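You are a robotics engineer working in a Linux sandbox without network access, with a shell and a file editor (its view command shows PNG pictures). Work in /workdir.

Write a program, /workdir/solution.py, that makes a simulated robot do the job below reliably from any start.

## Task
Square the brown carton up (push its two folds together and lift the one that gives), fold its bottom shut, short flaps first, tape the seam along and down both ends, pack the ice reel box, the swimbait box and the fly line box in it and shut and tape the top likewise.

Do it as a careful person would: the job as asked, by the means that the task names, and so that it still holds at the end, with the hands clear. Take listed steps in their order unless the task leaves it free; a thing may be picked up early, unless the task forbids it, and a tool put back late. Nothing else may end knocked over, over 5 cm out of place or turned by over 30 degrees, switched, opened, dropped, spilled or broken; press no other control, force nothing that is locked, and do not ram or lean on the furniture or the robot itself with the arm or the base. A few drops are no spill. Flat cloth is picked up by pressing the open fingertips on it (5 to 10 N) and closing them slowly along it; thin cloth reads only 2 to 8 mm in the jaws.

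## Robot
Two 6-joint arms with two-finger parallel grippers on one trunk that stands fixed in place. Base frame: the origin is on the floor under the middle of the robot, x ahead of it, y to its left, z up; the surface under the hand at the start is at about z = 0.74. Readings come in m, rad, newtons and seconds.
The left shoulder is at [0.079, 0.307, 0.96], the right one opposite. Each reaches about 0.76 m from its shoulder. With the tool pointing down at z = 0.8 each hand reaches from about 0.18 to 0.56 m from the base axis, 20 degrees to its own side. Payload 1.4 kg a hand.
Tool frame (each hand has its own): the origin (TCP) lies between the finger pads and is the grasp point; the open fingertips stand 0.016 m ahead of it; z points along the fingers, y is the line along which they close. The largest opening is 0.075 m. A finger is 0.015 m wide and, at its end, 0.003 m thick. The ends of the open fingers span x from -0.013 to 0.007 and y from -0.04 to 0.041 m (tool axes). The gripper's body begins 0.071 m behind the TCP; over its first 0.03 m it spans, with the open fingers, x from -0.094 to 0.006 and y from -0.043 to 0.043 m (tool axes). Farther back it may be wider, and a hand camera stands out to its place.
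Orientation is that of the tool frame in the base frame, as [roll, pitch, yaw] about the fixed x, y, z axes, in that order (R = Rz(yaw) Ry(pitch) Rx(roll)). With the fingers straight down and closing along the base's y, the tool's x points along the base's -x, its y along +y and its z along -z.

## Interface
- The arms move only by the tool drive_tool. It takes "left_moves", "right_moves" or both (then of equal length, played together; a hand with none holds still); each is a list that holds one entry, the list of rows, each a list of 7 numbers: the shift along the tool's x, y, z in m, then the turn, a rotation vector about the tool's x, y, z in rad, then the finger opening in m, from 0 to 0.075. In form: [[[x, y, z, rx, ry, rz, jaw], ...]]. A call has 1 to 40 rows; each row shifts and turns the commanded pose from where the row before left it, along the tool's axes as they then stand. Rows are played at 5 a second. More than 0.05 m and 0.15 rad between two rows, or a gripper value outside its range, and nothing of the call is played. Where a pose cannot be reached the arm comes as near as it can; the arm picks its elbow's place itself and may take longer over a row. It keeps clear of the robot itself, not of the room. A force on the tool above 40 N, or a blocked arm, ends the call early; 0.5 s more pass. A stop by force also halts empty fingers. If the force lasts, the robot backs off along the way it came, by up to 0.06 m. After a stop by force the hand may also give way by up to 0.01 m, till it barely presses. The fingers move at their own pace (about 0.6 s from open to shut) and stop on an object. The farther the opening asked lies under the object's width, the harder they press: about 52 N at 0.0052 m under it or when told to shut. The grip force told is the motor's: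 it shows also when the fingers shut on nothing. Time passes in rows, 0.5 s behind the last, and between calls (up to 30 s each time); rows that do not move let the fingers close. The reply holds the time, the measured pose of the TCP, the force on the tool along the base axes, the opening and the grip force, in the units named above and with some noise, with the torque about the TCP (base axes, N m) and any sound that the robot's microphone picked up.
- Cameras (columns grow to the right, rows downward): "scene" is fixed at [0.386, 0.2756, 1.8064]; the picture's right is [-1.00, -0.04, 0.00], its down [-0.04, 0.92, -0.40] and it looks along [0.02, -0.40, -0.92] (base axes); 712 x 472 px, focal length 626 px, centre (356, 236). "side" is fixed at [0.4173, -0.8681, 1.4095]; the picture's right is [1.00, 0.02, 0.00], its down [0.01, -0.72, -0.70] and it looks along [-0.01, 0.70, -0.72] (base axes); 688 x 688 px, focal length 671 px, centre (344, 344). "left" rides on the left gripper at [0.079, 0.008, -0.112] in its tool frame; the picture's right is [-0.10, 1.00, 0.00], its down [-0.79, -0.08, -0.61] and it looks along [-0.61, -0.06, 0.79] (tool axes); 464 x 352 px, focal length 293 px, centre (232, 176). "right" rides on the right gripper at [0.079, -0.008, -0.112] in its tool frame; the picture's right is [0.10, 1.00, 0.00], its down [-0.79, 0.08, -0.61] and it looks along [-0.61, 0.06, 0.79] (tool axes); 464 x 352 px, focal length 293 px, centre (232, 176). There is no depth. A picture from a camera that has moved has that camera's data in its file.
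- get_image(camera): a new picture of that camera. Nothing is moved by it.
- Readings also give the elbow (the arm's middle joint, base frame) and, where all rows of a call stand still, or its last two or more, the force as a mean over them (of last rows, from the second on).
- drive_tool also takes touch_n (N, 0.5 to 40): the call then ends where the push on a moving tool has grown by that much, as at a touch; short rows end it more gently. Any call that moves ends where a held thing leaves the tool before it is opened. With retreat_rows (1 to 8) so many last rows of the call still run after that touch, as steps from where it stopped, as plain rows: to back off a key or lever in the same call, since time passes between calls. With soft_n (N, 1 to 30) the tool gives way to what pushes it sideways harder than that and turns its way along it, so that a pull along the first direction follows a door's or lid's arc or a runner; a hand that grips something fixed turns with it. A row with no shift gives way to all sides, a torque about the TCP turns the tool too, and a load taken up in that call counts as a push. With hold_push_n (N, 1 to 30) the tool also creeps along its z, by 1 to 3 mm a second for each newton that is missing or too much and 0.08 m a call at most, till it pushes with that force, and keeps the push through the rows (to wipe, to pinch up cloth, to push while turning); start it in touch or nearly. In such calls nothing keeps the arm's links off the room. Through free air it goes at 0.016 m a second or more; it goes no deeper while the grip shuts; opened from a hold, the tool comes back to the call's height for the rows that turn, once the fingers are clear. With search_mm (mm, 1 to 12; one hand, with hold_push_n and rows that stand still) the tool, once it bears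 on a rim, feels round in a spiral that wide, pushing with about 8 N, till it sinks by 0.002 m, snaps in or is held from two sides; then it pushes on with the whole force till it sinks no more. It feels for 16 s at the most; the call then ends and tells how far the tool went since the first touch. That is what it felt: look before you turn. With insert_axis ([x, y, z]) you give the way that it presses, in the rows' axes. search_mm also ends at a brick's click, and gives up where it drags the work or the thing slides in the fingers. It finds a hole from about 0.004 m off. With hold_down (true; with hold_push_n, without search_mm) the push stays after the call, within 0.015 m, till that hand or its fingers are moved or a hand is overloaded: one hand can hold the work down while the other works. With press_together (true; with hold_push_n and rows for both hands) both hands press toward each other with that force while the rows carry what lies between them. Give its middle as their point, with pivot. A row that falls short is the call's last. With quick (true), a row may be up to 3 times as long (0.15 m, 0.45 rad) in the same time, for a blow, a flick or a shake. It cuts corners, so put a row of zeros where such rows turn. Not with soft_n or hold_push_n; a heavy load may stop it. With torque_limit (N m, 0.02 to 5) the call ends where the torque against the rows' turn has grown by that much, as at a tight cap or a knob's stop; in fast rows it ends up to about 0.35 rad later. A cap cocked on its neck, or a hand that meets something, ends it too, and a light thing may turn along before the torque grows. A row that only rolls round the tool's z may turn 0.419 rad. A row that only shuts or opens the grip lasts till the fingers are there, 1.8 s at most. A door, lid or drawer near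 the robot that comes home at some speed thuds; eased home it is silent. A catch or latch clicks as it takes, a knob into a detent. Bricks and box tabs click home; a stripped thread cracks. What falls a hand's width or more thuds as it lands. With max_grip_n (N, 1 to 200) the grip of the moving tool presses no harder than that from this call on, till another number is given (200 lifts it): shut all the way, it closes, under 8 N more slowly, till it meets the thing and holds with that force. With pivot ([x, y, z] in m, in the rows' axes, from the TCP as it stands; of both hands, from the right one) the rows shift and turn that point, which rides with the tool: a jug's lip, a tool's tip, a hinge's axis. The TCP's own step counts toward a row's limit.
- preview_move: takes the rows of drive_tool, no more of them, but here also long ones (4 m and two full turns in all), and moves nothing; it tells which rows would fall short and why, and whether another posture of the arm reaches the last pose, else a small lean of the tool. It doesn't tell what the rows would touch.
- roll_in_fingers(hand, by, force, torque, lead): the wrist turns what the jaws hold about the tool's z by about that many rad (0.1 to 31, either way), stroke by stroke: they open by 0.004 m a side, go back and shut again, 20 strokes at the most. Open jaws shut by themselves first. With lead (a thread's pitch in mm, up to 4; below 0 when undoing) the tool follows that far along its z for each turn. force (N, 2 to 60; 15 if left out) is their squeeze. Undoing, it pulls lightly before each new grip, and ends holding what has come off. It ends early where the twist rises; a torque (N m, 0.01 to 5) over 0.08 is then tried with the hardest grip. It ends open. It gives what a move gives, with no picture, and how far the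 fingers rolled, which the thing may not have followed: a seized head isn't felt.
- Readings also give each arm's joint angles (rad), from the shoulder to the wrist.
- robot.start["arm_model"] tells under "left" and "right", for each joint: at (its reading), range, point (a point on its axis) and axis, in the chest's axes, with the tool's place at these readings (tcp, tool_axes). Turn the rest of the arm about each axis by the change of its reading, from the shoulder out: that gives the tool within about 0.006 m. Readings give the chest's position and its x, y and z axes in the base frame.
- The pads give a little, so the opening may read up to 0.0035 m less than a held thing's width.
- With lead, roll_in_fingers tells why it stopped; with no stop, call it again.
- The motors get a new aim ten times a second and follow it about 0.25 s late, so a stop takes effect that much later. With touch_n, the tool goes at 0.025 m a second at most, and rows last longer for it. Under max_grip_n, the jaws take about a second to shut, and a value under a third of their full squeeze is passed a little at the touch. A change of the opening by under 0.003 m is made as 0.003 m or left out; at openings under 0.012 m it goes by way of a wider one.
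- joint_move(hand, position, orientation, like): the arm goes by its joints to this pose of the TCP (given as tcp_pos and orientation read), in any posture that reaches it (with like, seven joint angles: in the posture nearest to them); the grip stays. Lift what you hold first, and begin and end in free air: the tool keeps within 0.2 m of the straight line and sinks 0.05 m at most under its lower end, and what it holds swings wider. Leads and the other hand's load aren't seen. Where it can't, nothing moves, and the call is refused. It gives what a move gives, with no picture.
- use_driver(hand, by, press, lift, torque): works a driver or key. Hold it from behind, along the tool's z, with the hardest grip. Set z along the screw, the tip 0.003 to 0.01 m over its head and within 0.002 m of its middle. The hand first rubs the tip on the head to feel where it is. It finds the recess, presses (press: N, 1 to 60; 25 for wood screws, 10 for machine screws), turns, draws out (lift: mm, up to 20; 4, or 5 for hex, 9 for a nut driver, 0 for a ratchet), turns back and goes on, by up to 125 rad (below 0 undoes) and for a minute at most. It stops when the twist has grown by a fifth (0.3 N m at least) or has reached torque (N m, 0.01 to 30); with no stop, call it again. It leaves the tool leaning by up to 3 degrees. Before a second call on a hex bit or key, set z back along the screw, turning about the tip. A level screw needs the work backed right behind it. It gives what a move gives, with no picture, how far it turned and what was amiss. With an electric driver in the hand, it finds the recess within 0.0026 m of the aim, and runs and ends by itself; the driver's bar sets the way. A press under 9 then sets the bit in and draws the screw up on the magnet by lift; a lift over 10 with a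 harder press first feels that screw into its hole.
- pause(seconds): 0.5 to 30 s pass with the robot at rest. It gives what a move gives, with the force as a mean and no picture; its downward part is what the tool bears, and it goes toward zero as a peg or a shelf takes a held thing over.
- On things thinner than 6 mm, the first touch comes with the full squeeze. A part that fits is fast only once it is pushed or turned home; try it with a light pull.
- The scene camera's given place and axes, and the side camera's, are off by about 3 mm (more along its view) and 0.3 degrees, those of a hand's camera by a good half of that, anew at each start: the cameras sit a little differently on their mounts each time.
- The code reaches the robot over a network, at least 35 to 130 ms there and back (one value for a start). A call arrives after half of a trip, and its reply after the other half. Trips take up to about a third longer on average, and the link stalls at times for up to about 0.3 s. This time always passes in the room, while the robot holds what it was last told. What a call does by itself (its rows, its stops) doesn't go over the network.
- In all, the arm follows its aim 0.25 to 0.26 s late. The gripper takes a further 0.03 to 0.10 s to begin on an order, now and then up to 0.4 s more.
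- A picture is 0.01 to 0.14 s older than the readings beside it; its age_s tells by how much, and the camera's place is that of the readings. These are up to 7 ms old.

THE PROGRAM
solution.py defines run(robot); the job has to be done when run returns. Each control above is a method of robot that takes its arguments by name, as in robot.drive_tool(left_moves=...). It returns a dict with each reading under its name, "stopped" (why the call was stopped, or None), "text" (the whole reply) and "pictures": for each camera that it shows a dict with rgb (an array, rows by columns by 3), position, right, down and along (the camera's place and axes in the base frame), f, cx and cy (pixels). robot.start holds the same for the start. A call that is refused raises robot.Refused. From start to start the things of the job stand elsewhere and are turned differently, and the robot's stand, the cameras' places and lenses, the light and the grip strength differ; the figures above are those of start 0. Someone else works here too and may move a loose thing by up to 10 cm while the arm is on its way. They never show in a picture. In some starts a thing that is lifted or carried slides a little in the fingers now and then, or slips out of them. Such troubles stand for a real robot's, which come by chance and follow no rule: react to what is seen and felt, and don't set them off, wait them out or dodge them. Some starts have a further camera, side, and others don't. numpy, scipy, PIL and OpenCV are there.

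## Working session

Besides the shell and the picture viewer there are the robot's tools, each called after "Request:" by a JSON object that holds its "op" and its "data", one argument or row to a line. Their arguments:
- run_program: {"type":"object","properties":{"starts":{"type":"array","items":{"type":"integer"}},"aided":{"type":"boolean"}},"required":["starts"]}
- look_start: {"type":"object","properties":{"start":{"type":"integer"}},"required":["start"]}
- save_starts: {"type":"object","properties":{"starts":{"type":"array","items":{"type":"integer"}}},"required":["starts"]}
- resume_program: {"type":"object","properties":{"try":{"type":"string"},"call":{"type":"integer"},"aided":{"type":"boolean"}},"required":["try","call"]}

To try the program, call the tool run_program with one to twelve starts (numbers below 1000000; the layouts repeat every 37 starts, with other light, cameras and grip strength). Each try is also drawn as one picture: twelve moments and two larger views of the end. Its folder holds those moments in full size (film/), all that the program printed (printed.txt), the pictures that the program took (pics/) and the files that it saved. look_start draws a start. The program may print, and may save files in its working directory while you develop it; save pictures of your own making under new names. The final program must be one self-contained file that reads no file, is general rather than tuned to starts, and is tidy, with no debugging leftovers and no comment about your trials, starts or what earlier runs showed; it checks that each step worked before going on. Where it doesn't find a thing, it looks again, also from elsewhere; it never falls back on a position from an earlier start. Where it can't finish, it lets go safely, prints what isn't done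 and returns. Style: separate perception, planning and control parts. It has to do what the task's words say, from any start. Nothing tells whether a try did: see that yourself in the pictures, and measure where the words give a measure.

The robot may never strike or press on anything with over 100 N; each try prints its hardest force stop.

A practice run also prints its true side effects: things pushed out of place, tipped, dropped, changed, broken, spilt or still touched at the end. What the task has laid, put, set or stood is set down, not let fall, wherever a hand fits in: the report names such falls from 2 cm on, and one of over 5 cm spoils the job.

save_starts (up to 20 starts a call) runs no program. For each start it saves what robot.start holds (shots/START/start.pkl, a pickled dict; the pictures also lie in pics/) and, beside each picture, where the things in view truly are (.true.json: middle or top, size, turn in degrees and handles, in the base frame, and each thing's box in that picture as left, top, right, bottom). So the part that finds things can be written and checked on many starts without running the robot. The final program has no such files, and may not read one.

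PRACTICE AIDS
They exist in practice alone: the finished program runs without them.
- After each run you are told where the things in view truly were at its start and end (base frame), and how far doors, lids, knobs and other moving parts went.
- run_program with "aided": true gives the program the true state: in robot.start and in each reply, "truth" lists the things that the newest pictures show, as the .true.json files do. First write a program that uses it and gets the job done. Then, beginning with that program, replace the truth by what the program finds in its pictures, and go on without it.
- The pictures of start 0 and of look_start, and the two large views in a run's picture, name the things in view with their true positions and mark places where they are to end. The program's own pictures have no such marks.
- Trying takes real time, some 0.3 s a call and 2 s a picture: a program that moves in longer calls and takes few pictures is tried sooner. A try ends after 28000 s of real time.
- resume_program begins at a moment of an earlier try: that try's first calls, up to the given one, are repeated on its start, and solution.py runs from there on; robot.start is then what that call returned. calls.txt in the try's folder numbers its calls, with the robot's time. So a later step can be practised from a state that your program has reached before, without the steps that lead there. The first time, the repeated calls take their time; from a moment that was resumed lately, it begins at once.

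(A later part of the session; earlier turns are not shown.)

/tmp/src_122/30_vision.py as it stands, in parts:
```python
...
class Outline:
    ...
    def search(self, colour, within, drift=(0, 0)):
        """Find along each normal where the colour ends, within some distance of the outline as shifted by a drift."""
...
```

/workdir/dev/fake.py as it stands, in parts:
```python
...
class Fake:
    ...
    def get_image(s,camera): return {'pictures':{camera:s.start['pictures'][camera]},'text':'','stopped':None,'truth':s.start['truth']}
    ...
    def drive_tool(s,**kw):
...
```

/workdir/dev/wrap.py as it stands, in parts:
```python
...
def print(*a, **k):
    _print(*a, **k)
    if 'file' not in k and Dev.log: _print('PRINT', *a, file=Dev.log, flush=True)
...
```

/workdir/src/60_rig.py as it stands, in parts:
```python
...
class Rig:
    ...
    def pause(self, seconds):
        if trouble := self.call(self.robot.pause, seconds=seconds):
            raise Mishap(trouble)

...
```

```bash
cd /workdir && cat dev/wrap.py; ls runs | tail -70 | tr '\n' ' '
```

```text
# ======================= development wrapper (not part of the program) =======================
import pickle, sys, types, glob, time, traceback, os, builtins
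np.set_printoptions(precision=3, suppress=True, linewidth=220)
def wrap(angle, period=2 * np.pi): return (angle + period / 2) % period - period / 2
class Dev:
    truth = {}; fresh = (); calls = 0; clock = 0; log = None; job = None; nview = 0
def dlog(*a):
    print(f'[{Dev.calls} {Dev.clock:.0f}s]', *a, file=Dev.log, flush=True)
class Spy:
    def __init__(s, robot):
        s.robot = robot; s.start = robot.start; s.Refused = robot.Refused; s.note(robot.start)
        if NO_SIDE and 'side' in s.start.get('pictures', {}):
            s.start = dict(s.start); s.start['pictures'] = {k: v for k, v in s.start['pictures'].items() if k != 'side'}
    def note(s, r):
        Dev.clock = r.get('clock', Dev.clock)
        for t in r.get('truth') or []:
            n = t['name'].replace('red ', ''); o = Dev.truth.get(n)
            if o and (n in ITEMS or n == GUN) and n not in [v[0] for v in (Dev.job.rig.held.values() if Dev.job else ())] and (np.linalg.norm(np.subtract(t['centre'], o['centre'])) > .004 or abs(t['yaw'] - o['yaw']) > 3):
                dlog('   MOVED', n, o['centre'], o['yaw'], '->', t['centre'], t['yaw'], t['tilt'])
        for t in r.get('truth') or []: Dev.truth[t['name'].replace('brown carton ', '').replace('red ', '')] = t
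        Dev.fresh = [t['name'].replace('brown carton ', '').replace('red ', '') for t in r.get('truth') or []]
    def __getattr__(s, name):
        def call(**kw):
            r = getattr(s.robot, name)(**kw); Dev.calls += 1; s.note(r)
            if name != 'get_image':
                ex = [l for l in r['text'].split('\n') if l and not l.startswith(('left_', 'right_', 'clock', 'chest', 'left joints', 'right joints', 'stops so far'))]
                if ex: dlog('   !', ex)
            return r
        return call
def state():
    T = Dev.truth
    if 'brown carton' not in T: return ''
    g = lambda n: (f"{T[n]['now']:.0f}" + ('' if n in Dev.fresh else '?')) if n in T else '-'
    c = T['brown carton']
    return f"w{g('right wall')} b " + ' '.join(g(n + ' bottom flap') for n in ('left', 'right', 'front', 'back')) + ' t ' + ' '.join(g(n + ' top flap') for n in ('left', 'right', 'front', 'back')) + f" @{c['centre'][0]:.3f},{c['centre'][1]:.3f},{c['centre'][2]:.3f} y{c['yaw']:.0f} t{c['tilt']:.0f}"
def xyy(f): return f"({f[0,3]:.3f},{f[1,3]:.3f},{f[2,3]:.3f},{heading(f[:3,0])/DEG:.0f})"
def error(thing):
    T = Dev.truth
    if thing.name not in T: return 'no truth'
    t = T[thing.name]; stale = '' if thing.name in Dev.fresh else '(stale)'
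    if thing.name == CARTON:
        mine = [thing.blocks()[k].frame[:3, 3] for k in (6, 9)]
        e = min((m - t['centre'] for m in mine), key=np.linalg.norm)
        ax = np.array(T['front bottom flap']['axis']) if 'front bottom flap' in T else swung(X, Y, t['yaw'] * DEG)
        return f"err{(1000*e).round(1)} {wrap(heading(thing.frame[:3,0])-heading(ax),np.pi)/DEG:+.1f}d lean{thing.lean/DEG:.1f} up{(thing.upper/DEG).round()} {stale} {state()}"
    return f"err{(1000*(thing.frame[:3,3]-t['centre'])).round(1)} {wrap(heading(thing.frame[:3,0])-t['yaw']*DEG,2*np.pi if thing.name==GUN else np.pi)/DEG:+.1f}d tilt{t['tilt']} {stale}"
def caller(skip=('follow', 'play', 'f', 'travel', 'look', 'rest', 'make_way')):
    f = sys._getframe(2); names = []
    while f and f.f_code.co_name in skip: names.append(f.f_code.co_name); f = f.f_back
    return f'{f.f_code.co_name}:{f.f_lineno}' + ('>travel' if 'travel' in names else '')
def patch(cls, name, after):
    old = getattr(cls, name)
    def f(s, *a, **k):
        r = old(s, *a, **k); after(s, r, *a, **k); return r
    setattr(cls, name, f)
def true_blocks():
    out = {}
    for n, t in Dev.truth.items():
        if 'pivot' in t:
            c, a = np.array(t['centre']), unit(np.array(t['axis'], float)); o = c - t['pivot']; o = unit(o - a * (o @ a))
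            short = n.split()[0] in ('left', 'right')
            size = (FLAP, (0.143 if short else 0.213), BOARD) if 'flap' in n else ((0.15, 0.0934, BOARD) if short else (0.22, 0.101, BOARD))
            out[''.join(w[0] for w in n.split()) + ('' if n in Dev.fresh else '?')] = Block(pose(c, np.column_stack([o, a, cross(o, a)])), size)
        elif n in ITEMS and t['tilt'] < 10: out[n[:3]] = Block(upright(vec(*t['centre']), t['yaw'] * DEG), ITEMS[n][1])
        elif n == GUN and t['tilt'] < 10:
            for k, b in enumerate(moved(upright(vec(*t['centre']), t['yaw'] * DEG), tape_gun().solids)): out[f'gun{min(k,2)}' + "'" * (k - 2)] = b
    out['table'] = TABLE_BLOCK
    return out
def contacts(rig, h, near=.003):
    balls = rig.balls(h); o = ''
    for n, b in true_blocks().items():
        if h in rig.held and n[:3] in rig.held[h][0]: continue
        d = b.distance(balls[:, :3]) - balls[:, 3]
        for g, sl in (('f', FINGERS), ('P', PALM), ('L', LINKS), ('H', slice(59, None))):
            if len(d[sl]) and d[sl].min() < near: k = d[sl].argmin(); o += f" {g}{k % 15 if g == 'f' else k}:{n}{1000*d[sl].min():+.0f}"
    return o
def after_follow(s, r, paths, *a, **k):
    o = caller()
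    for h in paths:
        d = inverse(s.sent[h]) @ read_pose(s.reading, h)
        o += f" | {h[0]}{s.at(h)[:3,3]} e{(1000*(read_pose(s.reading,h)[:3,3]-s.sent[h][:3,3])).round()} {np.linalg.norm(rotvec_of(d))/DEG:.1f}d F{s.force(h).round()} g{1000*s.gap(h):.0f}{contacts(s, h)}"
        if h in s.held and s.held[h][0] in Dev.fresh:
            n, g = s.held[h]; f = s.at(h) @ inverse(g); o += f" held{(1000 * (np.array(Dev.truth[n]['centre']) - f[:3, 3]) @ s.at(h)[:3, :3]).round()}"
    dlog(o + (roller_note(s) if 'right' in paths else ''), '' if 'travel' in o else state())
patch(Rig, 'follow', after_follow)
_follow = Rig.follow
def f(s, paths, *a, **k):
    who = caller().split(':')[0]; n = len(next(iter(paths.values())))
    if who not in SPLIT.split(',') or n < 4 or 'travel' in caller(): return _follow(s, paths, *a, **k)
    for i in range(0, n, 2):
        r = _follow(s, {h: p[i:i + 2] for h, p in paths.items()}, *a, **k)
        if KEEP_VIEWS:
            c = 'side' if 'side' in s.calibration.cameras else 'scene'
            cv2.imwrite(f'snap_{Dev.calls:04d}.png', np.asarray(s.robot.get_image(camera=c)['pictures'][c]['rgb'], np.uint8)[..., ::-1])
    return r
Rig.follow = f
patch(Rig, 'set_fingers', lambda s, r, h, *a, **k: dlog('fingers', h, f"{1000*s.gap(h):.1f}mm {s.reading[h+'_gripper_force']}N"))
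patch(Rig, 'pause', lambda s, r, *a: dlog('pause', a, state()))
patch(Lookout, 'locate', lambda s, r, name, views, *a: dlog('LOC', name, xyy(r.frame), [v.camera[:2] for v in views], error(r)))
patch(Lookout, 'search', lambda s, r, thing, *a: dlog('FOUND', r.name, xyy(r.frame), error(r)))
patch(Lookout, 'inspect_flaps', lambda s, r, *a: dlog('FLAPS', xyy(s.scene.carton.frame), error(s.scene.carton)))
patch(Calibration, 'fit', lambda s, r, *a: dlog('CAL', r.hits, r.shown, [(s.offsets[h] / DEG).round(1) for h in HANDS], error(r.thing)))
_view_init = View.__init__
def view_init(s, camera, picture, calibration, arms):
    _view_init(s, camera, picture, calibration, arms)
    s.recipe = (int(np.asarray(picture['rgb'], np.int64).sum()), {k: v for k, v in picture.items() if k != 'rgb'}, [np.float32(a) for a in arms])
View.__init__ = view_init
def keep(kind, *what):
    with open('fits.pkl', 'ab') as h: Dump(h).dump((Dev.calls, kind, dict(Dev.truth), *what))
_refined = refined
def after_load(s, g, hand, *a, **k):
    n = s.rig.held[hand][0]; t = Dev.truth.get(n); f = s.scene.things[n].frame; o = ''
    if t:
        o = f"err{(1000*(f[:3,3]-t['centre']) @ f[:3,:3]).round(1)}"
        if n == GUN: o += f" handle{(1000*(apply(f,HANDLE)-t['handles'][0]) @ f[:3,:3]).round(1)}"
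    dlog('LOAD', n, g[:3, 3].round(4), g[:3, 2].round(3), o, '' if n in Dev.fresh else '(stale)')
patch(Lookout, 'inspect_load', after_load)
def refined(views, thing, *a):
    fit = _refined(views, thing, *a)
    if sys._getframe(1).f_code.co_name in ('glance', '<genexpr>', 'inspect_flaps', 'inspect_load') and sys._getframe(2).f_code.co_name != 'find':
        dlog('   fit', thing.name, fit.hits, fit.shown, f'{fit.share:.2f}'); keep('refined', views, thing, a, fit.thing)
    return fit
_find = find
def find(views, thing, *a):
    fit = _find(views, thing, *a); dlog('   find', thing.name, fit.hits, fit.shown, f'{fit.share:.2f}', len(views)); keep('find', views, thing, a, fit.thing); return fit
_wfr = with_flap_read
def with_flap_read(views, carton, index, hiding, trust=2.0):
    r = _wfr(views, carton, index, hiding, trust)
    if abs(r.upper[index] - carton.upper[index]) > 12 * DEG: dlog('   flap', index, round(carton.upper[index] / DEG), '->', round(r.upper[index] / DEG)); keep('flap', views, carton, (hiding, index, trust), r)
    return r
class Dump(pickle.Pickler):
    def persistent_id(s, o):
        if isinstance(o, Spy): return 'robot'
        if isinstance(o, View): return ('view', o.camera, o.frame, *o.recipe)
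        if isinstance(o, (type, types.FunctionType)) and globals().get(o.__name__) is o: return o.__name__
    def reducer_override(s, o):
        if globals().get(type(o).__name__) is type(o) and hasattr(o, '__dict__') and type(o).__module__ == Dev.__module__: return (object.__new__, (type(o),), o.__dict__)
        return NotImplemented
def dump(o, f):
    with open(f, 'wb') as h: Dump(h).dump(o)
    np.savetxt(f[:-3] + 'key', state_key(o[0].rig.reading))
def state_key(r): return vec(r['clock'] / 1000, *r['left_tcp_pos'], *r['right_tcp_pos'], *r['left_joint angles'], *r['right_joint angles'])
def undump(f, robot=None):
    class U(pickle.Unpickler):
        def persistent_load(s, p): return robot if p == 'robot' else globals()[p]
    return U(open(f, 'rb')).load()
def run(robot):
    Dev.log = open('log.txt', 'w'); spy = Spy(robot); first = 0; t0 = time.time()
    if robot.start['clock'] > 0:
        f = os.environ.get('STATE') or RESUME
        if not f.endswith('pkl'):
            f = min(glob.glob('/workdir/runs/*/state_*.key'), key=lambda p: np.abs(np.loadtxt(p) - state_key(robot.start)).sum())[:-3] + 'pkl'
            print('state', f[14:], np.abs(np.loadtxt(f[:-3] + 'key') - state_key(robot.start)).sum().round(3))
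        job, first, Dev.calls, Dev.truth = undump(f, spy); job.rig.reading = robot.start if 'left_tcp_pos' in robot.start else job.rig.reading
        Dev.fresh = (); job.rig.calibration.take(job.rig.calibration.values)
    else: job = Job(spy)
    Dev.job = job
    for k, (name, step) in enumerate(job.steps()):
        if k < first: continue
        if k >= STOP_BEFORE: break
        job.rig.pause(0.5); dump((job, k, Dev.calls, Dev.truth), f'state_{k}.pkl'); dlog('=====', k, name, f'real={time.time()-t0:.0f}')
        try: step()
        except Exception:
            tb = traceback.extract_tb(sys.exc_info()[2]); print('FAILED', k, name, repr(sys.exc_info()[1]), '<'.join(f'{f.name}:{f.lineno}' for f in tb[::-1][:6])); return
    job.rig.pause(0.5); dump((job, k + (k < STOP_BEFORE), Dev.calls, Dev.truth), f'state_{k + (k < STOP_BEFORE)}.pkl')
    print(f'end call {Dev.calls} t={Dev.clock:.0f} real={time.time()-t0:.0f}', state())
_print = builtins.print
def print(*a, **k):
    _print(*a, **k)
    if 'file' not in k and Dev.log: _print('PRINT', *a, file=Dev.log, flush=True)
def revive(robot, f):
    """For experiments at any call: the job of an earlier state, with the hands where they are now."""
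    Dev.log = open('log.txt', 'w'); spy = Spy(robot)
    job, _, _, truth = undump('/workdir/runs/' + f, spy); Dev.truth = {**truth, **Dev.truth}; Dev.job = job; rig = job.rig; rig.calibration.take(rig.calibration.values)
    rig.reading = robot.start if 'left_tcp_pos' in robot.start else spy.pause(seconds=.5)
    rig.sent = {h: read_pose(rig.reading, h) for h in HANDS}
    rig.openings = {h: 0 if rig.reading[h + '_gripper_force'] > 2 else min(rig.gap(h), OPEN) for h in HANDS}
    return job
_tape_contrasts = tape_contrasts if 'tape_contrasts' in globals() else None
def tape_contrasts(*a):
    r = _tape_contrasts(*a); dlog('TAPE', r.round(2)); return r
def roller_note(rig):
    if rig.held.get('right', [0])[0] != GUN or GUN not in Dev.truth or 'handles' not in Dev.truth[GUN]: return ''
    F = inverse(rig.scene.carton.frame); g = F @ rig.at('right') @ inverse(rig.held['right'][1]); t = Dev.truth[GUN]
    c, h = (apply(F, vec(*p)) for p in (t['centre'], t['handles'][0]))
    a = np.arctan2((c - h)[2], (c - h)[0]) - np.arctan2(.017, .091); r = c + ROLLER[0] * swung(X, Z, a) + ROLLER[1] * swung(Z, -X, a)
    return f" roller{(1000*apply(g, ROLLER)).round()} true{(1000*r).round()}" if abs(r[1]) < .03 and abs(r[0]) < .2 else ''
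import warnings
warnings.showwarning = lambda m, *a, **k: Dev.log and dlog('WARN', m, [f"{f.name}:{f.lineno}" for f in traceback.extract_stack()[-7:-2]])

# line coverage
COVER = set()
def start_cover():
    mon, me = sys.monitoring, start_cover.__code__.co_filename
    def line(code, n):
        if code.co_filename == me: COVER.add(n)
        return mon.DISABLE
    mon.use_tool_id(3, 'cover'); mon.register_callback(3, mon.events.LINE, line); mon.set_events(3, mon.events.LINE)
_run = run
def covered(fn):
    def g(robot):
        start_cover()
        try: return fn(robot)
        finally: open('cover.txt', 'w').write(' '.join(map(str, sorted(COVER))))
    return g
run = covered(_run)
120_start342 120_start343 120_start344 120_start345 120_start361 121_start247 121_start248 121_start249 121_start250 121_start252 121_start253 121_start254 121_start255 121_start257 121_start258 121_start262 121_start265 122_start250 122_start253 123_start362 123_start363 123_start364 123_start365 123_start366 123_start367 123_start368 123_start369 124_start362 124_start363 124_start364 124_start365 124_start366 124_start367 125_start259 125_start260 125_start261 125_start263 125_start264 125_start266 125_start267 125_start284 125_start287 125_start290 125_start299 125_start376 126_start268 126_start269 126_start270 126_start271 126_start272 126_start273 126_start274 126_start275 126_start276 126_start277 126_start278 126_start279 127_start280 127_start281 127_start282 127_start283 127_start285 127_start286 127_start288 127_start289 127_start291 127_start292 127_start293 127_start294 128_start285 
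```

```bash
cd /workdir && python3 - <<'E'
import re,glob,numpy as np,collections
pat=re.compile(r'\] (\S+) \| ([lr])\[[^\]]*\] e\[([^\]]*)\] ([\d.]+)d F\[([^\]]*)\] g(\d+)')
by=collections.defaultdict(list); per={}
for f in sorted(glob.glob('runs/1[12][089]_*/log.txt')):
    L=[]
    for l in open(f):
        m=pat.search(l)
        if m and 'travel' in m[1]:
            e=np.linalg.norm([float(x) for x in m[3].split()]); by[m[1].split(':')[0]].append((e,float(m[4]))); L.append((e,float(m[4])))
    if L:
        L=np.array(L); print(f[5:17],len(L),np.percentile(L[:,0],[50,90,100]).round(1),np.percentile(L[:,1],[50,90,100]).round(1))
for k,v in by.items():
    v=np.array(v); print(k,len(v),np.percentile(v[:,0],[50,90,99,100]).round(1),np.percentile(v[:,1],[50,90,100]).round(1))
E
grep -n "travel" runs/120_start345/log.txt | sed -n 100,150p | cut -c1-170
```

```text
110_start316 9 [2.2 3.6 5.2] [0.5 0.7 0.9]
119_start322 142 [ 1.7  3.7 14. ] [0.5 0.8 5. ]
119_start323 170 [ 2.2  4.4 17.1] [0.5 0.9 4.9]
119_start324 353 [ 2.2  4.3 10.8] [0.5 1.  3.5]
119_start325 177 [ 2.4  6.1 14.5] [0.6 1.  4.6]
119_start326 133 [ 1.7  3.1 13.2] [0.5 0.7 3.9]
119_start327 139 [ 1.7  3.3 14. ] [0.5 0.8 4.6]
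119_start328 145 [ 2.2  4.4 13.2] [0.5 0.9 4. ]
119_start329 165 [ 2.4  5.6 15.1] [0.6 1.1 4.9]
119_start330 147 [ 2.   4.1 13.4] [0.6 0.9 4.2]
119_start331 156 [ 2.2  5.3 14.4] [0.5 1.  4.7]
119_start332 202 [ 2.2  4.9 16.4] [0.5 0.9 4.8]
119_start336 146 [ 2.2  5.1 16.7] [0.5 0.9 5.4]
120_start323 150 [ 2.2  4.7 15.8] [0.5 0.9 4.9]
120_start324 181 [ 2.8  5.4 16.1] [0.6 1.  5. ]
120_start337 172 [ 2.6  6.4 16.8] [0.5 1.  4.4]
120_start338 157 [ 2.4  4.7 12.1] [0.5 0.9 4.7]
120_start339 177 [ 2.8  5.6 16.5] [0.5 1.  4.6]
120_start340 163 [ 2.2  4.  19.4] [0.5 0.8 4.6]
120_start341 198 [ 2.8  6.7 15.3] [0.6 1.1 4.4]
120_start342 164 [ 2.2  4.4 14.4] [0.5 0.8 4.1]
120_start343 138 [ 2.   4.1 12.1] [0.6 1.1 4. ]
120_start344 126 [ 1.7  3.  12.5] [0.5 0.8 4. ]
120_start345 195 [ 3.   7.3 15. ] [0.6 1.1 4.8]
120_start361 185 [ 2.4  5.8 29.7] [0.6 1.  6.7]
approach 1573 [ 2.2  4.7  8.1 29.7] [0.5 0.9 6.7]
look_at 309 [2.2 4.4 6.3 7.7] [0.6 1.  1.4]
search 11 [2.2 4.7 5.1 5.2] [0.5 0.9 1. ]
survey 384 [1.7 3.3 7.2 8.1] [0.5 0.8 1.4]
look_over 54 [1.9 3.2 4.6 4.7] [0.5 0.7 0.8]
set_down 64 [2.3 5.6 6.7 6.8] [0.6 1.1 2. ]
clear_hands 119 [2.4 4.4 8.1 9.3] [0.5 1.  1.1]
pinch_carry 76 [ 2.4  5.1  9.2 10.4] [0.5 0.8 1.2]
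look_on_flaps 756 [2.2 4.1 7.1 8.1] [0.5 0.8 1.5]
tape 48 [13.1 16.2 18.3 19.4] [4.3 4.9 5.4]
inspect_load 56 [2.8 4.3 6.2 6.4] [0.7 1.  1.5]
begin_strip 59 [2.4 6.  9.1 9.3] [0.5 0.8 1.2]
end_strip 132 [ 2.2  7.7 13.  14.1] [0.5 0.9 1.2]
lay_gun 87 [ 9.7 12.8 15.5 16.7] [2.6 3.5 3.9]
inspect_tape 171 [2.4 4.9 8.8 9. ] [0.5 0.8 1.1]
put_in 70 [2.8 4.6 7.4 8.1] [0.6 1.  1.6]
return_gun 56 [2.4 4.4 7.1 8.2] [0.6 0.8 1.2]
look_over_boxes 57 [2.2 4.5 5.2 5.4] [0.5 0.8 1. ]
<genexpr> 8 [1.6 2.2 2.2 2.2] [0.6 0.7 0.7]
376:[380 628s] approach:2893>travel | l[0.665 0.017 0.812] e[-1.  0. -3.] 0.2d F[-2.  0.  0.] g75 
384:[387 638s] set_down:2935>travel | l[0.603 0.189 0.809] e[-3. -1. -6.] 1.3d F[ 2. -2. -0.] g51 held[-1. -1.  4.] 
399:[399 651s] approach:2893>travel | l[ 0.344 -0.117  0.959] e[ 1.  2. -3.] 0.6d F[-0. -0. -1.] g0 
400:[400 653s] approach:2893>travel | r[ 0.464 -0.262  0.955] e[-10.  -3.  -9.] 1.3d F[-2. -0. -1.] g0 
401:[401 654s] approach:2893>travel | r[ 0.476 -0.259  0.967] e[ 3. -0.  3.] 0.5d F[-1. -1. -1.] g0 
407:[411 666s] approach:2893>travel | l[0.316 0.04  0.912] e[ 2. -1. -2.] 1.1d F[-0. -2. -0.] g75 
408:[412 669s] approach:2893>travel | r[ 0.332 -0.226  0.943] e[3. 2. 4.] 0.6d F[-1. -0. -0.] g75 
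409:[413 670s] approach:2893>travel | r[ 0.33  -0.228  0.938] e[ 1. -0. -1.] 0.1d F[-0.  0.  0.] g75 
415:[420 677s] clear_hands:2856>travel | l[0.268 0.434 0.961] e[ 2. -7.  0.] 0.5d F[-0.  0. -1.] g75 
416:[421 678s] clear_hands:2856>travel | l[0.265 0.446 0.961] e[-1.  4.  1.] 0.6d F[ 0.  0. -0.] g75 
417:[422 680s] clear_hands:2856>travel | r[ 0.266 -0.442  1.038] e[-1. -1. -2.] 0.7d F[ 1.  1. -0.] g75 
428:[425 686s] approach:2893>travel | l[0.294 0.023 0.907] e[-6.  8.  3.] 0.8d F[ 0. -1.  1.] g75 
429:[426 687s] approach:2893>travel | l[0.3   0.016 0.903] e[-0.  1. -1.] 0.2d F[ 0. -0.  1.] g75 
430:[427 690s] approach:2893>travel | r[ 0.333 -0.254  0.941] e[-3. -2.  2.] 0.3d F[ 0. -0. -1.] g75 
436:[436 703s] look_at:2699>travel | l[0.442 0.109 0.896] e[ 0. -2. -4.] 0.9d F[ 1. -0. -0.] g75 
437:[437 704s] look_at:2699>travel | l[0.442 0.111 0.901] e[-0.  1.  1.] 0.4d F[-2.  1. -0.] g75 
438:[439 706s] look_at:2699>travel | r[ 0.343 -0.145  1.026] e[-1. -3. -1.] 1.1d F[ 1. -1.  0.] g75 
443:[443 713s] pinch_carry:3058>travel | l[0.267 0.446 0.966] e[1. 4. 6.] 0.5d F[ 2. -0.  1.] g75 
444:[444 714s] pinch_carry:3058>travel | l[0.265 0.44  0.96 ] e[-1. -1.  0.] 0.3d F[-0.  0.  1.] g75 
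445:[445 721s] approach:2893>travel | r[0.322 0.058 0.862] e[-3.  0.  1.] 0.7d F[1. 1. 1.] g30 
456:[457 741s] look_at:2699>travel | l[0.287 0.228 0.863] e[ 2. -0. -2.] 1.0d F[ 0. -0.  0.] g75 
463:[462 747s] approach:2893>travel | l[0.551 0.283 0.826] e[-2. -0. -1.] 0.9d F[-2. -0. -0.] g75 
469:[469 755s] approach:2893>travel | r[ 0.271 -0.441  1.039] e[ 5.  0. -1.] 0.8d F[-1.  1. -1.] g30 
470:[470 756s] approach:2893>travel | r[ 0.266 -0.441  1.04 ] e[-0. -0. -0.] 0.4d F[ 0. -1.  1.] g30 
471:[471 760s] approach:2893>travel | l[0.4   0.026 0.966] e[ 3. -5. -5.] 1.0d F[-0.  1. -2.] g56 held[-1. -0.  0.] 
477:[478 762s] put_in:3318>travel | l[0.4   0.029 0.967] e[ 2. -3. -6.] 0.9d F[ 2. -2. -1.] g56 held[-0. -1.  0.] 
485:[485 779s] approach:2893>travel | l[ 0.31  -0.011  0.949] e[ 3. -6. -3.] 0.7d F[ 1. -1. -0.] g30 
486:[486 780s] approach:2893>travel | l[ 0.306 -0.004  0.952] e[-0.  1. -0.] 0.2d F[ 1. -2. -0.] g30 
498:[498 794s] look_at:2699>travel | l[0.261 0.145 0.987] e[-1.  5. -2.] 0.3d F[-1. -0. -0.] g30 
499:[499 795s] look_at:2699>travel | l[0.26  0.141 0.989] e[-2.  0.  0.] 0.2d F[-1. -0. -2.] g30 
504:[503 800s] approach:2893>travel | l[0.448 0.237 0.817] e[-1. -4.  0.] 0.9d F[-2. -0. -0.] g75 
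510:[510 812s] approach:2893>travel | l[0.379 0.05  0.969] e[-1. -1.  3.] 0.7d F[-2.  0. -0.] g44 held[-1.  1.  0.] 
516:[517 813s] put_in:3318>travel | l[0.381 0.047 0.967] e[-2. -1.  1.] 0.7d F[-1.  2. -1.] g44 held[-2.  1. -2.] 
524:[524 834s] approach:2893>travel | l[0.611 0.205 0.825] e[-2.  1.  2.] 0.9d F[ 1. -0.  0.] g75 
530:[531 847s] set_down:2935>travel | l[0.441 0.252 0.822] e[-1.  0. -1.] 0.6d F[-1. -1. -1.] g51 held[ 1. -1. -0.] 
536:[541 859s] approach:2893>travel | l[0.296 0.017 0.958] e[-6. -3.  4.] 0.8d F[ 0. -2.  2.] g31 
537:[542 860s] approach:2893>travel | l[0.304 0.02  0.954] e[ 1. -0.  0.] 0.2d F[ 1. -2.  0.] g31 
550:[554 874s] look_at:2699>travel | l[0.276 0.145 0.981] e[ 5. -1. -3.] 1.0d F[-1.  0.  0.] g30 
551:[555 875s] look_at:2699>travel | l[0.27  0.147 0.983] e[-1.  1.  0.] 0.9d F[-0.  1. -0.] g30 
556:[559 882s] approach:2893>travel | l[0.425 0.237 0.828] e[3. 5. 5.] 1.4d F[-0.  0.  1.] g75 
557:[560 883s] approach:2893>travel | l[0.421 0.232 0.824] e[-1.  1.  1.] 0.5d F[-0.  1.  1.] g75 
563:[567 897s] approach:2893>travel | l[0.41  0.116 0.961] e[-3. -0. -5.] 0.9d F[ 1. -1. -0.] g51 held[-1.  2. -1.] 
569:[574 898s] put_in:3318>travel | l[0.411 0.119 0.96 ] e[-3.  1. -4.] 1.2d F[ 1. -1. -1.] g51 held[1. 1. 0.] 
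577:[581 916s] pinch_carry:3058>travel | l[0.265 0.443 0.956] e[-1.  2. -4.] 1.0d F[ 0.  0. -0.] g59 
578:[582 918s] pinch_carry:3058>travel | l[0.266 0.442 0.961] e[-1.  0.  1.] 0.3d F[-1.  0. -1.] g59 
579:[583 921s] approach:2893>travel | r[ 0.413 -0.043  0.949] e[-4. -1.  0.] 1.0d F[-1.  0. -0.] g30 
580:[584 922s] approach:2893>travel | r[ 0.417 -0.043  0.949] e[ 0. -1. -0.] 0.1d F[0. 0. 0.] g30 
594:[596 938s] look_at:2699>travel | r[ 0.344 -0.31   0.945] e[ 6.  0. -2.] 0.9d F[1. 0. 0.] g30 
595:[597 939s] look_at:2699>travel | r[ 0.339 -0.311  0.946] e[-0. -1. -1.] 0.4d F[ 0.  1. -0.] g30 
600:[601 944s] approach:2893>travel | r[ 0.517 -0.305  0.945] e[-2. -2. -0.] 0.6d F[-2. -1.  0.] g0 
601:[602 949s] approach:2893>travel | l[ 0.323 -0.075  0.835] e[ 4. -0.  2.] 1.0d F[-1.  0.  1.] g0 
```

```bash
cd /workdir && sed -n 470,560p runs/127_start285/calls.txt | cut -c1-150 | paste - - - ; cat > solution.py <<'E'
import numpy as np
def show(tag, r):
    print(tag, r['clock'], r['left_tcp_pos'], r['left_orientation'], r['left_contact_force'], r['left_moment'], r['left_joint angles'], r['stopped'], [l for l in r['text'].split('\n') if l and not l.startswith(('left_','right_','clock','chest','left joints','stops'))])
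def run(robot):
    show('start', robot.start)
    for k in range(4):
        show('pause', robot.pause(seconds=1))
    for c in ('scene', 'side', 'left', 'right'):
        try: robot.get_image(camera=c)
        except Exception as e: print(e)
    for k in range(4):
        show('up', robot.drive_tool(left_moves=[[[0, 0, -0.01, 0, 0, 0, 0.075]] * 2 + [[0] * 6 + [0.075]] * 3]))
    for c in ('scene', 'left'):
        robot.get_image(camera=c)
E
```

```text
470 804.1 s get_image	471 804.2 s get_image	472 804.4 s get_image
473 809.4 s drive_tool	474 809.5 s get_image	475 812.7 s drive_tool
476 813.7 s drive_tool	477 813.8 s get_image	478 813.9 s get_image
479 814.0 s get_image	480 817.3 s drive_tool	481 817.4 s get_image
482 823.1 s drive_tool	483 824.1 s drive_tool	484 826.9 s drive_tool
485 827.9 s drive_tool	486 832.3 s drive_tool	487 832.4 s get_image
488 832.5 s get_image	489 832.8 s get_image	490 832.9 s get_image
491 833.1 s get_image	492 838.1 s drive_tool	493 838.2 s get_image
494 841.7 s drive_tool	495 842.7 s drive_tool	496 842.8 s get_image
497 842.9 s get_image	498 843.0 s get_image	499 846.2 s drive_tool
500 846.3 s get_image	501 852.1 s drive_tool	502 853.3 s drive_tool
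503 856.1 s drive_tool	504 860.5 s drive_tool	505 860.6 s get_image
506 860.7 s get_image	507 861.0 s get_image	508 861.1 s get_image
509 861.3 s get_image	510 866.4 s drive_tool	511 866.4 s get_image
512 869.9 s drive_tool	513 869.9 s get_image	514 870.0 s get_image
515 870.1 s get_image	516 873.4 s drive_tool	517 873.5 s get_image
518 879.2 s drive_tool	519 880.2 s drive_tool	520 882.8 s drive_tool
521 887.2 s drive_tool	522 887.3 s get_image	523 887.4 s get_image
524 887.7 s get_image	525 887.8 s get_image	526 887.9 s get_image
527 892.9 s drive_tool	528 893.0 s get_image	529 896.4 s drive_tool
530 896.5 s get_image	531 896.6 s get_image	532 896.7 s get_image
533 899.9 s drive_tool	534 900.0 s get_image	535 905.5 s drive_tool
536 906.6 s drive_tool	537 909.2 s drive_tool	538 910.2 s drive_tool
539 914.6 s drive_tool	540 914.7 s get_image	541 914.8 s get_image
542 915.1 s get_image	543 915.2 s get_image	544 915.3 s get_image
545 920.3 s drive_tool	546 920.6 s get_image	547 924.0 s drive_tool
548 925.0 s drive_tool	549 925.1 s get_image	550 925.2 s get_image
551 925.3 s get_image	552 928.4 s drive_tool	553 928.5 s get_image
554 934.0 s drive_tool	555 935.0 s drive_tool	556 937.6 s drive_tool
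557 938.6 s drive_tool	558 943.0 s drive_tool	559 943.1 s get_image
560 943.2 s get_image		
```

Request:
{"op": "resume_program", "data": {
  "try": "127_start285",
  "call": 501
}}

```text
start 285: the program ran to its end; ended at 864 s after 14 calls; force stops 2, the hardest at 40 N; side effects: none; picture: runs/129_start285/film.png
truly, at the start (base frame, m): brown carton middle [0.41, -0.18, 0.742], turned -101.0 degrees; ice reel box middle [0.309, 0.175, 0.76], turned 73.0 degrees; brown carton inside top [0.366, -0.171, 0.818], turned -101.0 degrees; swimbait box middle [0.257, -0.04, 0.755], turned -105.0 degrees; fly line box middle [0.534, 0.068, 0.757], turned 28.0 degrees; brown carton back bottom flap middle [0.294, -0.31, 0.751], turned to 0.0 degrees (shut 90.0, open 0.0); brown carton back wall middle [0.381, -0.327, 0.751], turned to 178.0 degrees (shut 90.0, open 0.0); brown carton right bottom flap middle [0.291, -0.345, 0.744], turned to -0.0 degrees (shut 90.0, open 0.0); brown carton front bottom flap middle [0.322, -0.163, 0.742], turned to 0.0 degrees (shut 90.0, open 0.0); brown carton left bottom flap middle [0.333, -0.129, 0.748], turned to 0.0 degrees (shut 90.0, open 0.0); brown carton right wall middle [0.374, -0.362, 0.744], turned to 2.0 degrees (shut 90.0, open 0.0); brown carton left wall middle [0.416, -0.145, 0.748], turned to 2.0 degrees (shut 90.0, open 0.0); brown carton back top flap middle [0.468, -0.344, 0.751], turned to 0.0 degrees (shut 90.0, open 0.0); brown carton right top flap middle [0.458, -0.378, 0.744], turned to -0.0 degrees (shut 90.0, open 0.0); brown carton front top flap middle [0.497, -0.197, 0.742], turned to 0.0 degrees (shut 90.0, open 0.0); brown carton left top flap middle [0.5, -0.162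, 0.748], turned to 0.0 degrees (shut 90.0, open 0.0)
truly, at the end (base frame, m): brown carton middle [0.391, 0.133, 0.792], turned -45.0 degrees; ice reel box middle [0.358, 0.096, 0.767], turned 134.0 degrees; brown carton inside top [0.337, 0.078, 0.748], turned -45.0 degrees; swimbait box middle [0.519, 0.322, 0.755], turned -16.0 degrees; fly line box middle [0.49, 0.223, 0.757], turned 87.0 degrees; brown carton right top flap middle [0.419, -0.003, 0.877], turned to -0.1 degrees (shut 90.0, open 0.0); brown carton back top flap middle [0.287, 0.018, 0.881], turned to -1.3 degrees (shut 90.0, open 0.0); brown carton right wall middle [0.419, -0.003, 0.792], turned to 87.4 degrees (shut 90.0, open 0.0); brown carton back wall middle [0.288, 0.019, 0.792], turned to 92.6 degrees (shut 90.0, open 0.0); brown carton front top flap middle [0.391, 0.132, 0.881], turned to 1.2 degrees (shut 90.0, open 0.0); brown carton right bottom flap middle [0.391, 0.023, 0.746], turned to 89.9 degrees (shut 90.0, open 0.0); brown carton back bottom flap middle [0.315, 0.046, 0.742], turned to 90.2 degrees (shut 90.0, open 0.0); brown carton left top flap middle [0.26, 0.154, 0.877], turned to 0.0 degrees (shut 90.0, open 0.0); brown carton front bottom flap middle [0.364, 0.106, 0.742], turned to 90.3 degrees (shut 90.0, open 0.0); brown carton left wall middle [0.26, 0.154, 0.792], turned to 87.4 degrees (shut 90.0, open 0.0); brown carton left bottom flap middle [0.288, 0.129, 0.746], turned to 89.9 degrees (shut 90.0, open 0.0)
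truly, parts that move: brown carton back bottom flap turns from 90 (shut) to 0 (open) degrees: 0 at the start, 0 to 90.2 on the way, 90.2 at the end; brown carton back wall turns from 90 (shut) to 0 (open) degrees: 178 at the start, 92.6 to 178 on the way, 92.6 at the end; brown carton right bottom flap turns from 90 (shut) to 0 (open) degrees: -0 at the start, -0 to 89.9 on the way, 89.9 at the end; brown carton front bottom flap turns from 90 (shut) to 0 (open) degrees: 0 at the start, 0 to 90.3 on the way, 90.3 at the end; brown carton left bottom flap turns from 90 (shut) to 0 (open) degrees: 0 at the start, 0 to 89.9 on the way, 89.9 at the end; brown carton right wall turns from 90 (shut) to 0 (open) degrees: 2 at the start, 2 to 87.4 on the way, 87.4 at the end; brown carton left wall turns from 90 (shut) to 0 (open) degrees: 2 at the start, 2 to 87.4 on the way, 87.4 at the end; brown carton back top flap turns from 90 (shut) to 0 (open) degrees: 0 at the start, -1.3 to 0 on the way, -1.3 at the end
start 852.1 [0.5664, 0.3149, 0.8216] [3.119, 0.115, 2.889] [-3.8, 1.0, -0.8] [-0.02, -0.24, 0.03] [-0.01, 1.23, 0.0, 0.513, 1.281, 1.562, -0.262] None []
pause 853.7 [0.574, 0.3153, 0.8183] [3.112, 0.143, 2.888] [-3.3, 1.0, -1.3] [-0.01, -0.32, 0.01] [-0.01, 1.236, 0.0, 0.513, 1.246, 1.562, -0.262] None []
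pause 855.3 [0.5738, 0.3153, 0.8179] [3.112, 0.143, 2.888] [-8.2, 0.3, -0.9] [0.01, -0.3, -0.01] [-0.01, 1.236, 0.0, 0.515, 1.246, 1.562, -0.262] None []
pause 856.9 [0.5738, 0.3153, 0.8178] [3.112, 0.143, 2.888] [-6.1, -0.3, -2.2] [0.02, -0.31, 0.04] [-0.01, 1.236, 0.0, 0.515, 1.246, 1.562, -0.262] None []
pause 858.5 [0.5737, 0.3151, 0.8178] [3.112, 0.143, 2.887] [-7.1, 0.7, -1.7] [-0.06, -0.38, -0.01] [-0.01, 1.236, 0.0, 0.515, 1.246, 1.562, -0.262] None []
up 860.1 [0.576, 0.315, 0.8019] [3.112, 0.149, 2.888] [1.3, 0.3, 0.0] [-0.02, -0.05, -0.03] [-0.01, 1.244, 0.0, 0.56, 1.185, 1.56, -0.262] stopped in row 3 (left hand): the force on the tool passed its limit at 40 N (the readings are from after the stop); the commanded pose is now the measured one ['stopped in row 3 (left hand): the force on the tool passed its limit at 40 N (the readings are from after the stop); the commanded pose is now the measured one']
up 861.7 [0.5745, 0.3151, 0.8152] [3.112, 0.145, 2.888] [-21.3, 0.3, -2.9] [-0.03, -0.11, 0.02] [-0.01, 1.236, 0.0, 0.527, 1.232, 1.56, -0.262] None []
up 862.6 [0.5778, 0.3147, 0.8121] [3.11, 0.159, 2.887] [1.0, 0.8, -0.8] [0.02, 0.02, -0.02] [-0.01, 1.232, 0.0, 0.546, 1.201, 1.56, -0.262] stopped in row 2 (left hand): the force on the tool passed its limit at 40 N (the readings are from after the stop); the commanded pose is now the measured one ['stopped in row 2 (left hand): the force on the tool passed its limit at 40 N (the readings are from after the stop); the commanded pose is now the measured one']
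up 864.2 [0.5715, 0.3152, 0.8329] [3.112, 0.152, 2.889] [2.7, 0.1, -0.1] [0.0, 0.03, 0.01] [-0.01, 1.19, 0.0, 0.545, 1.253, 1.56, -0.262] None []
```

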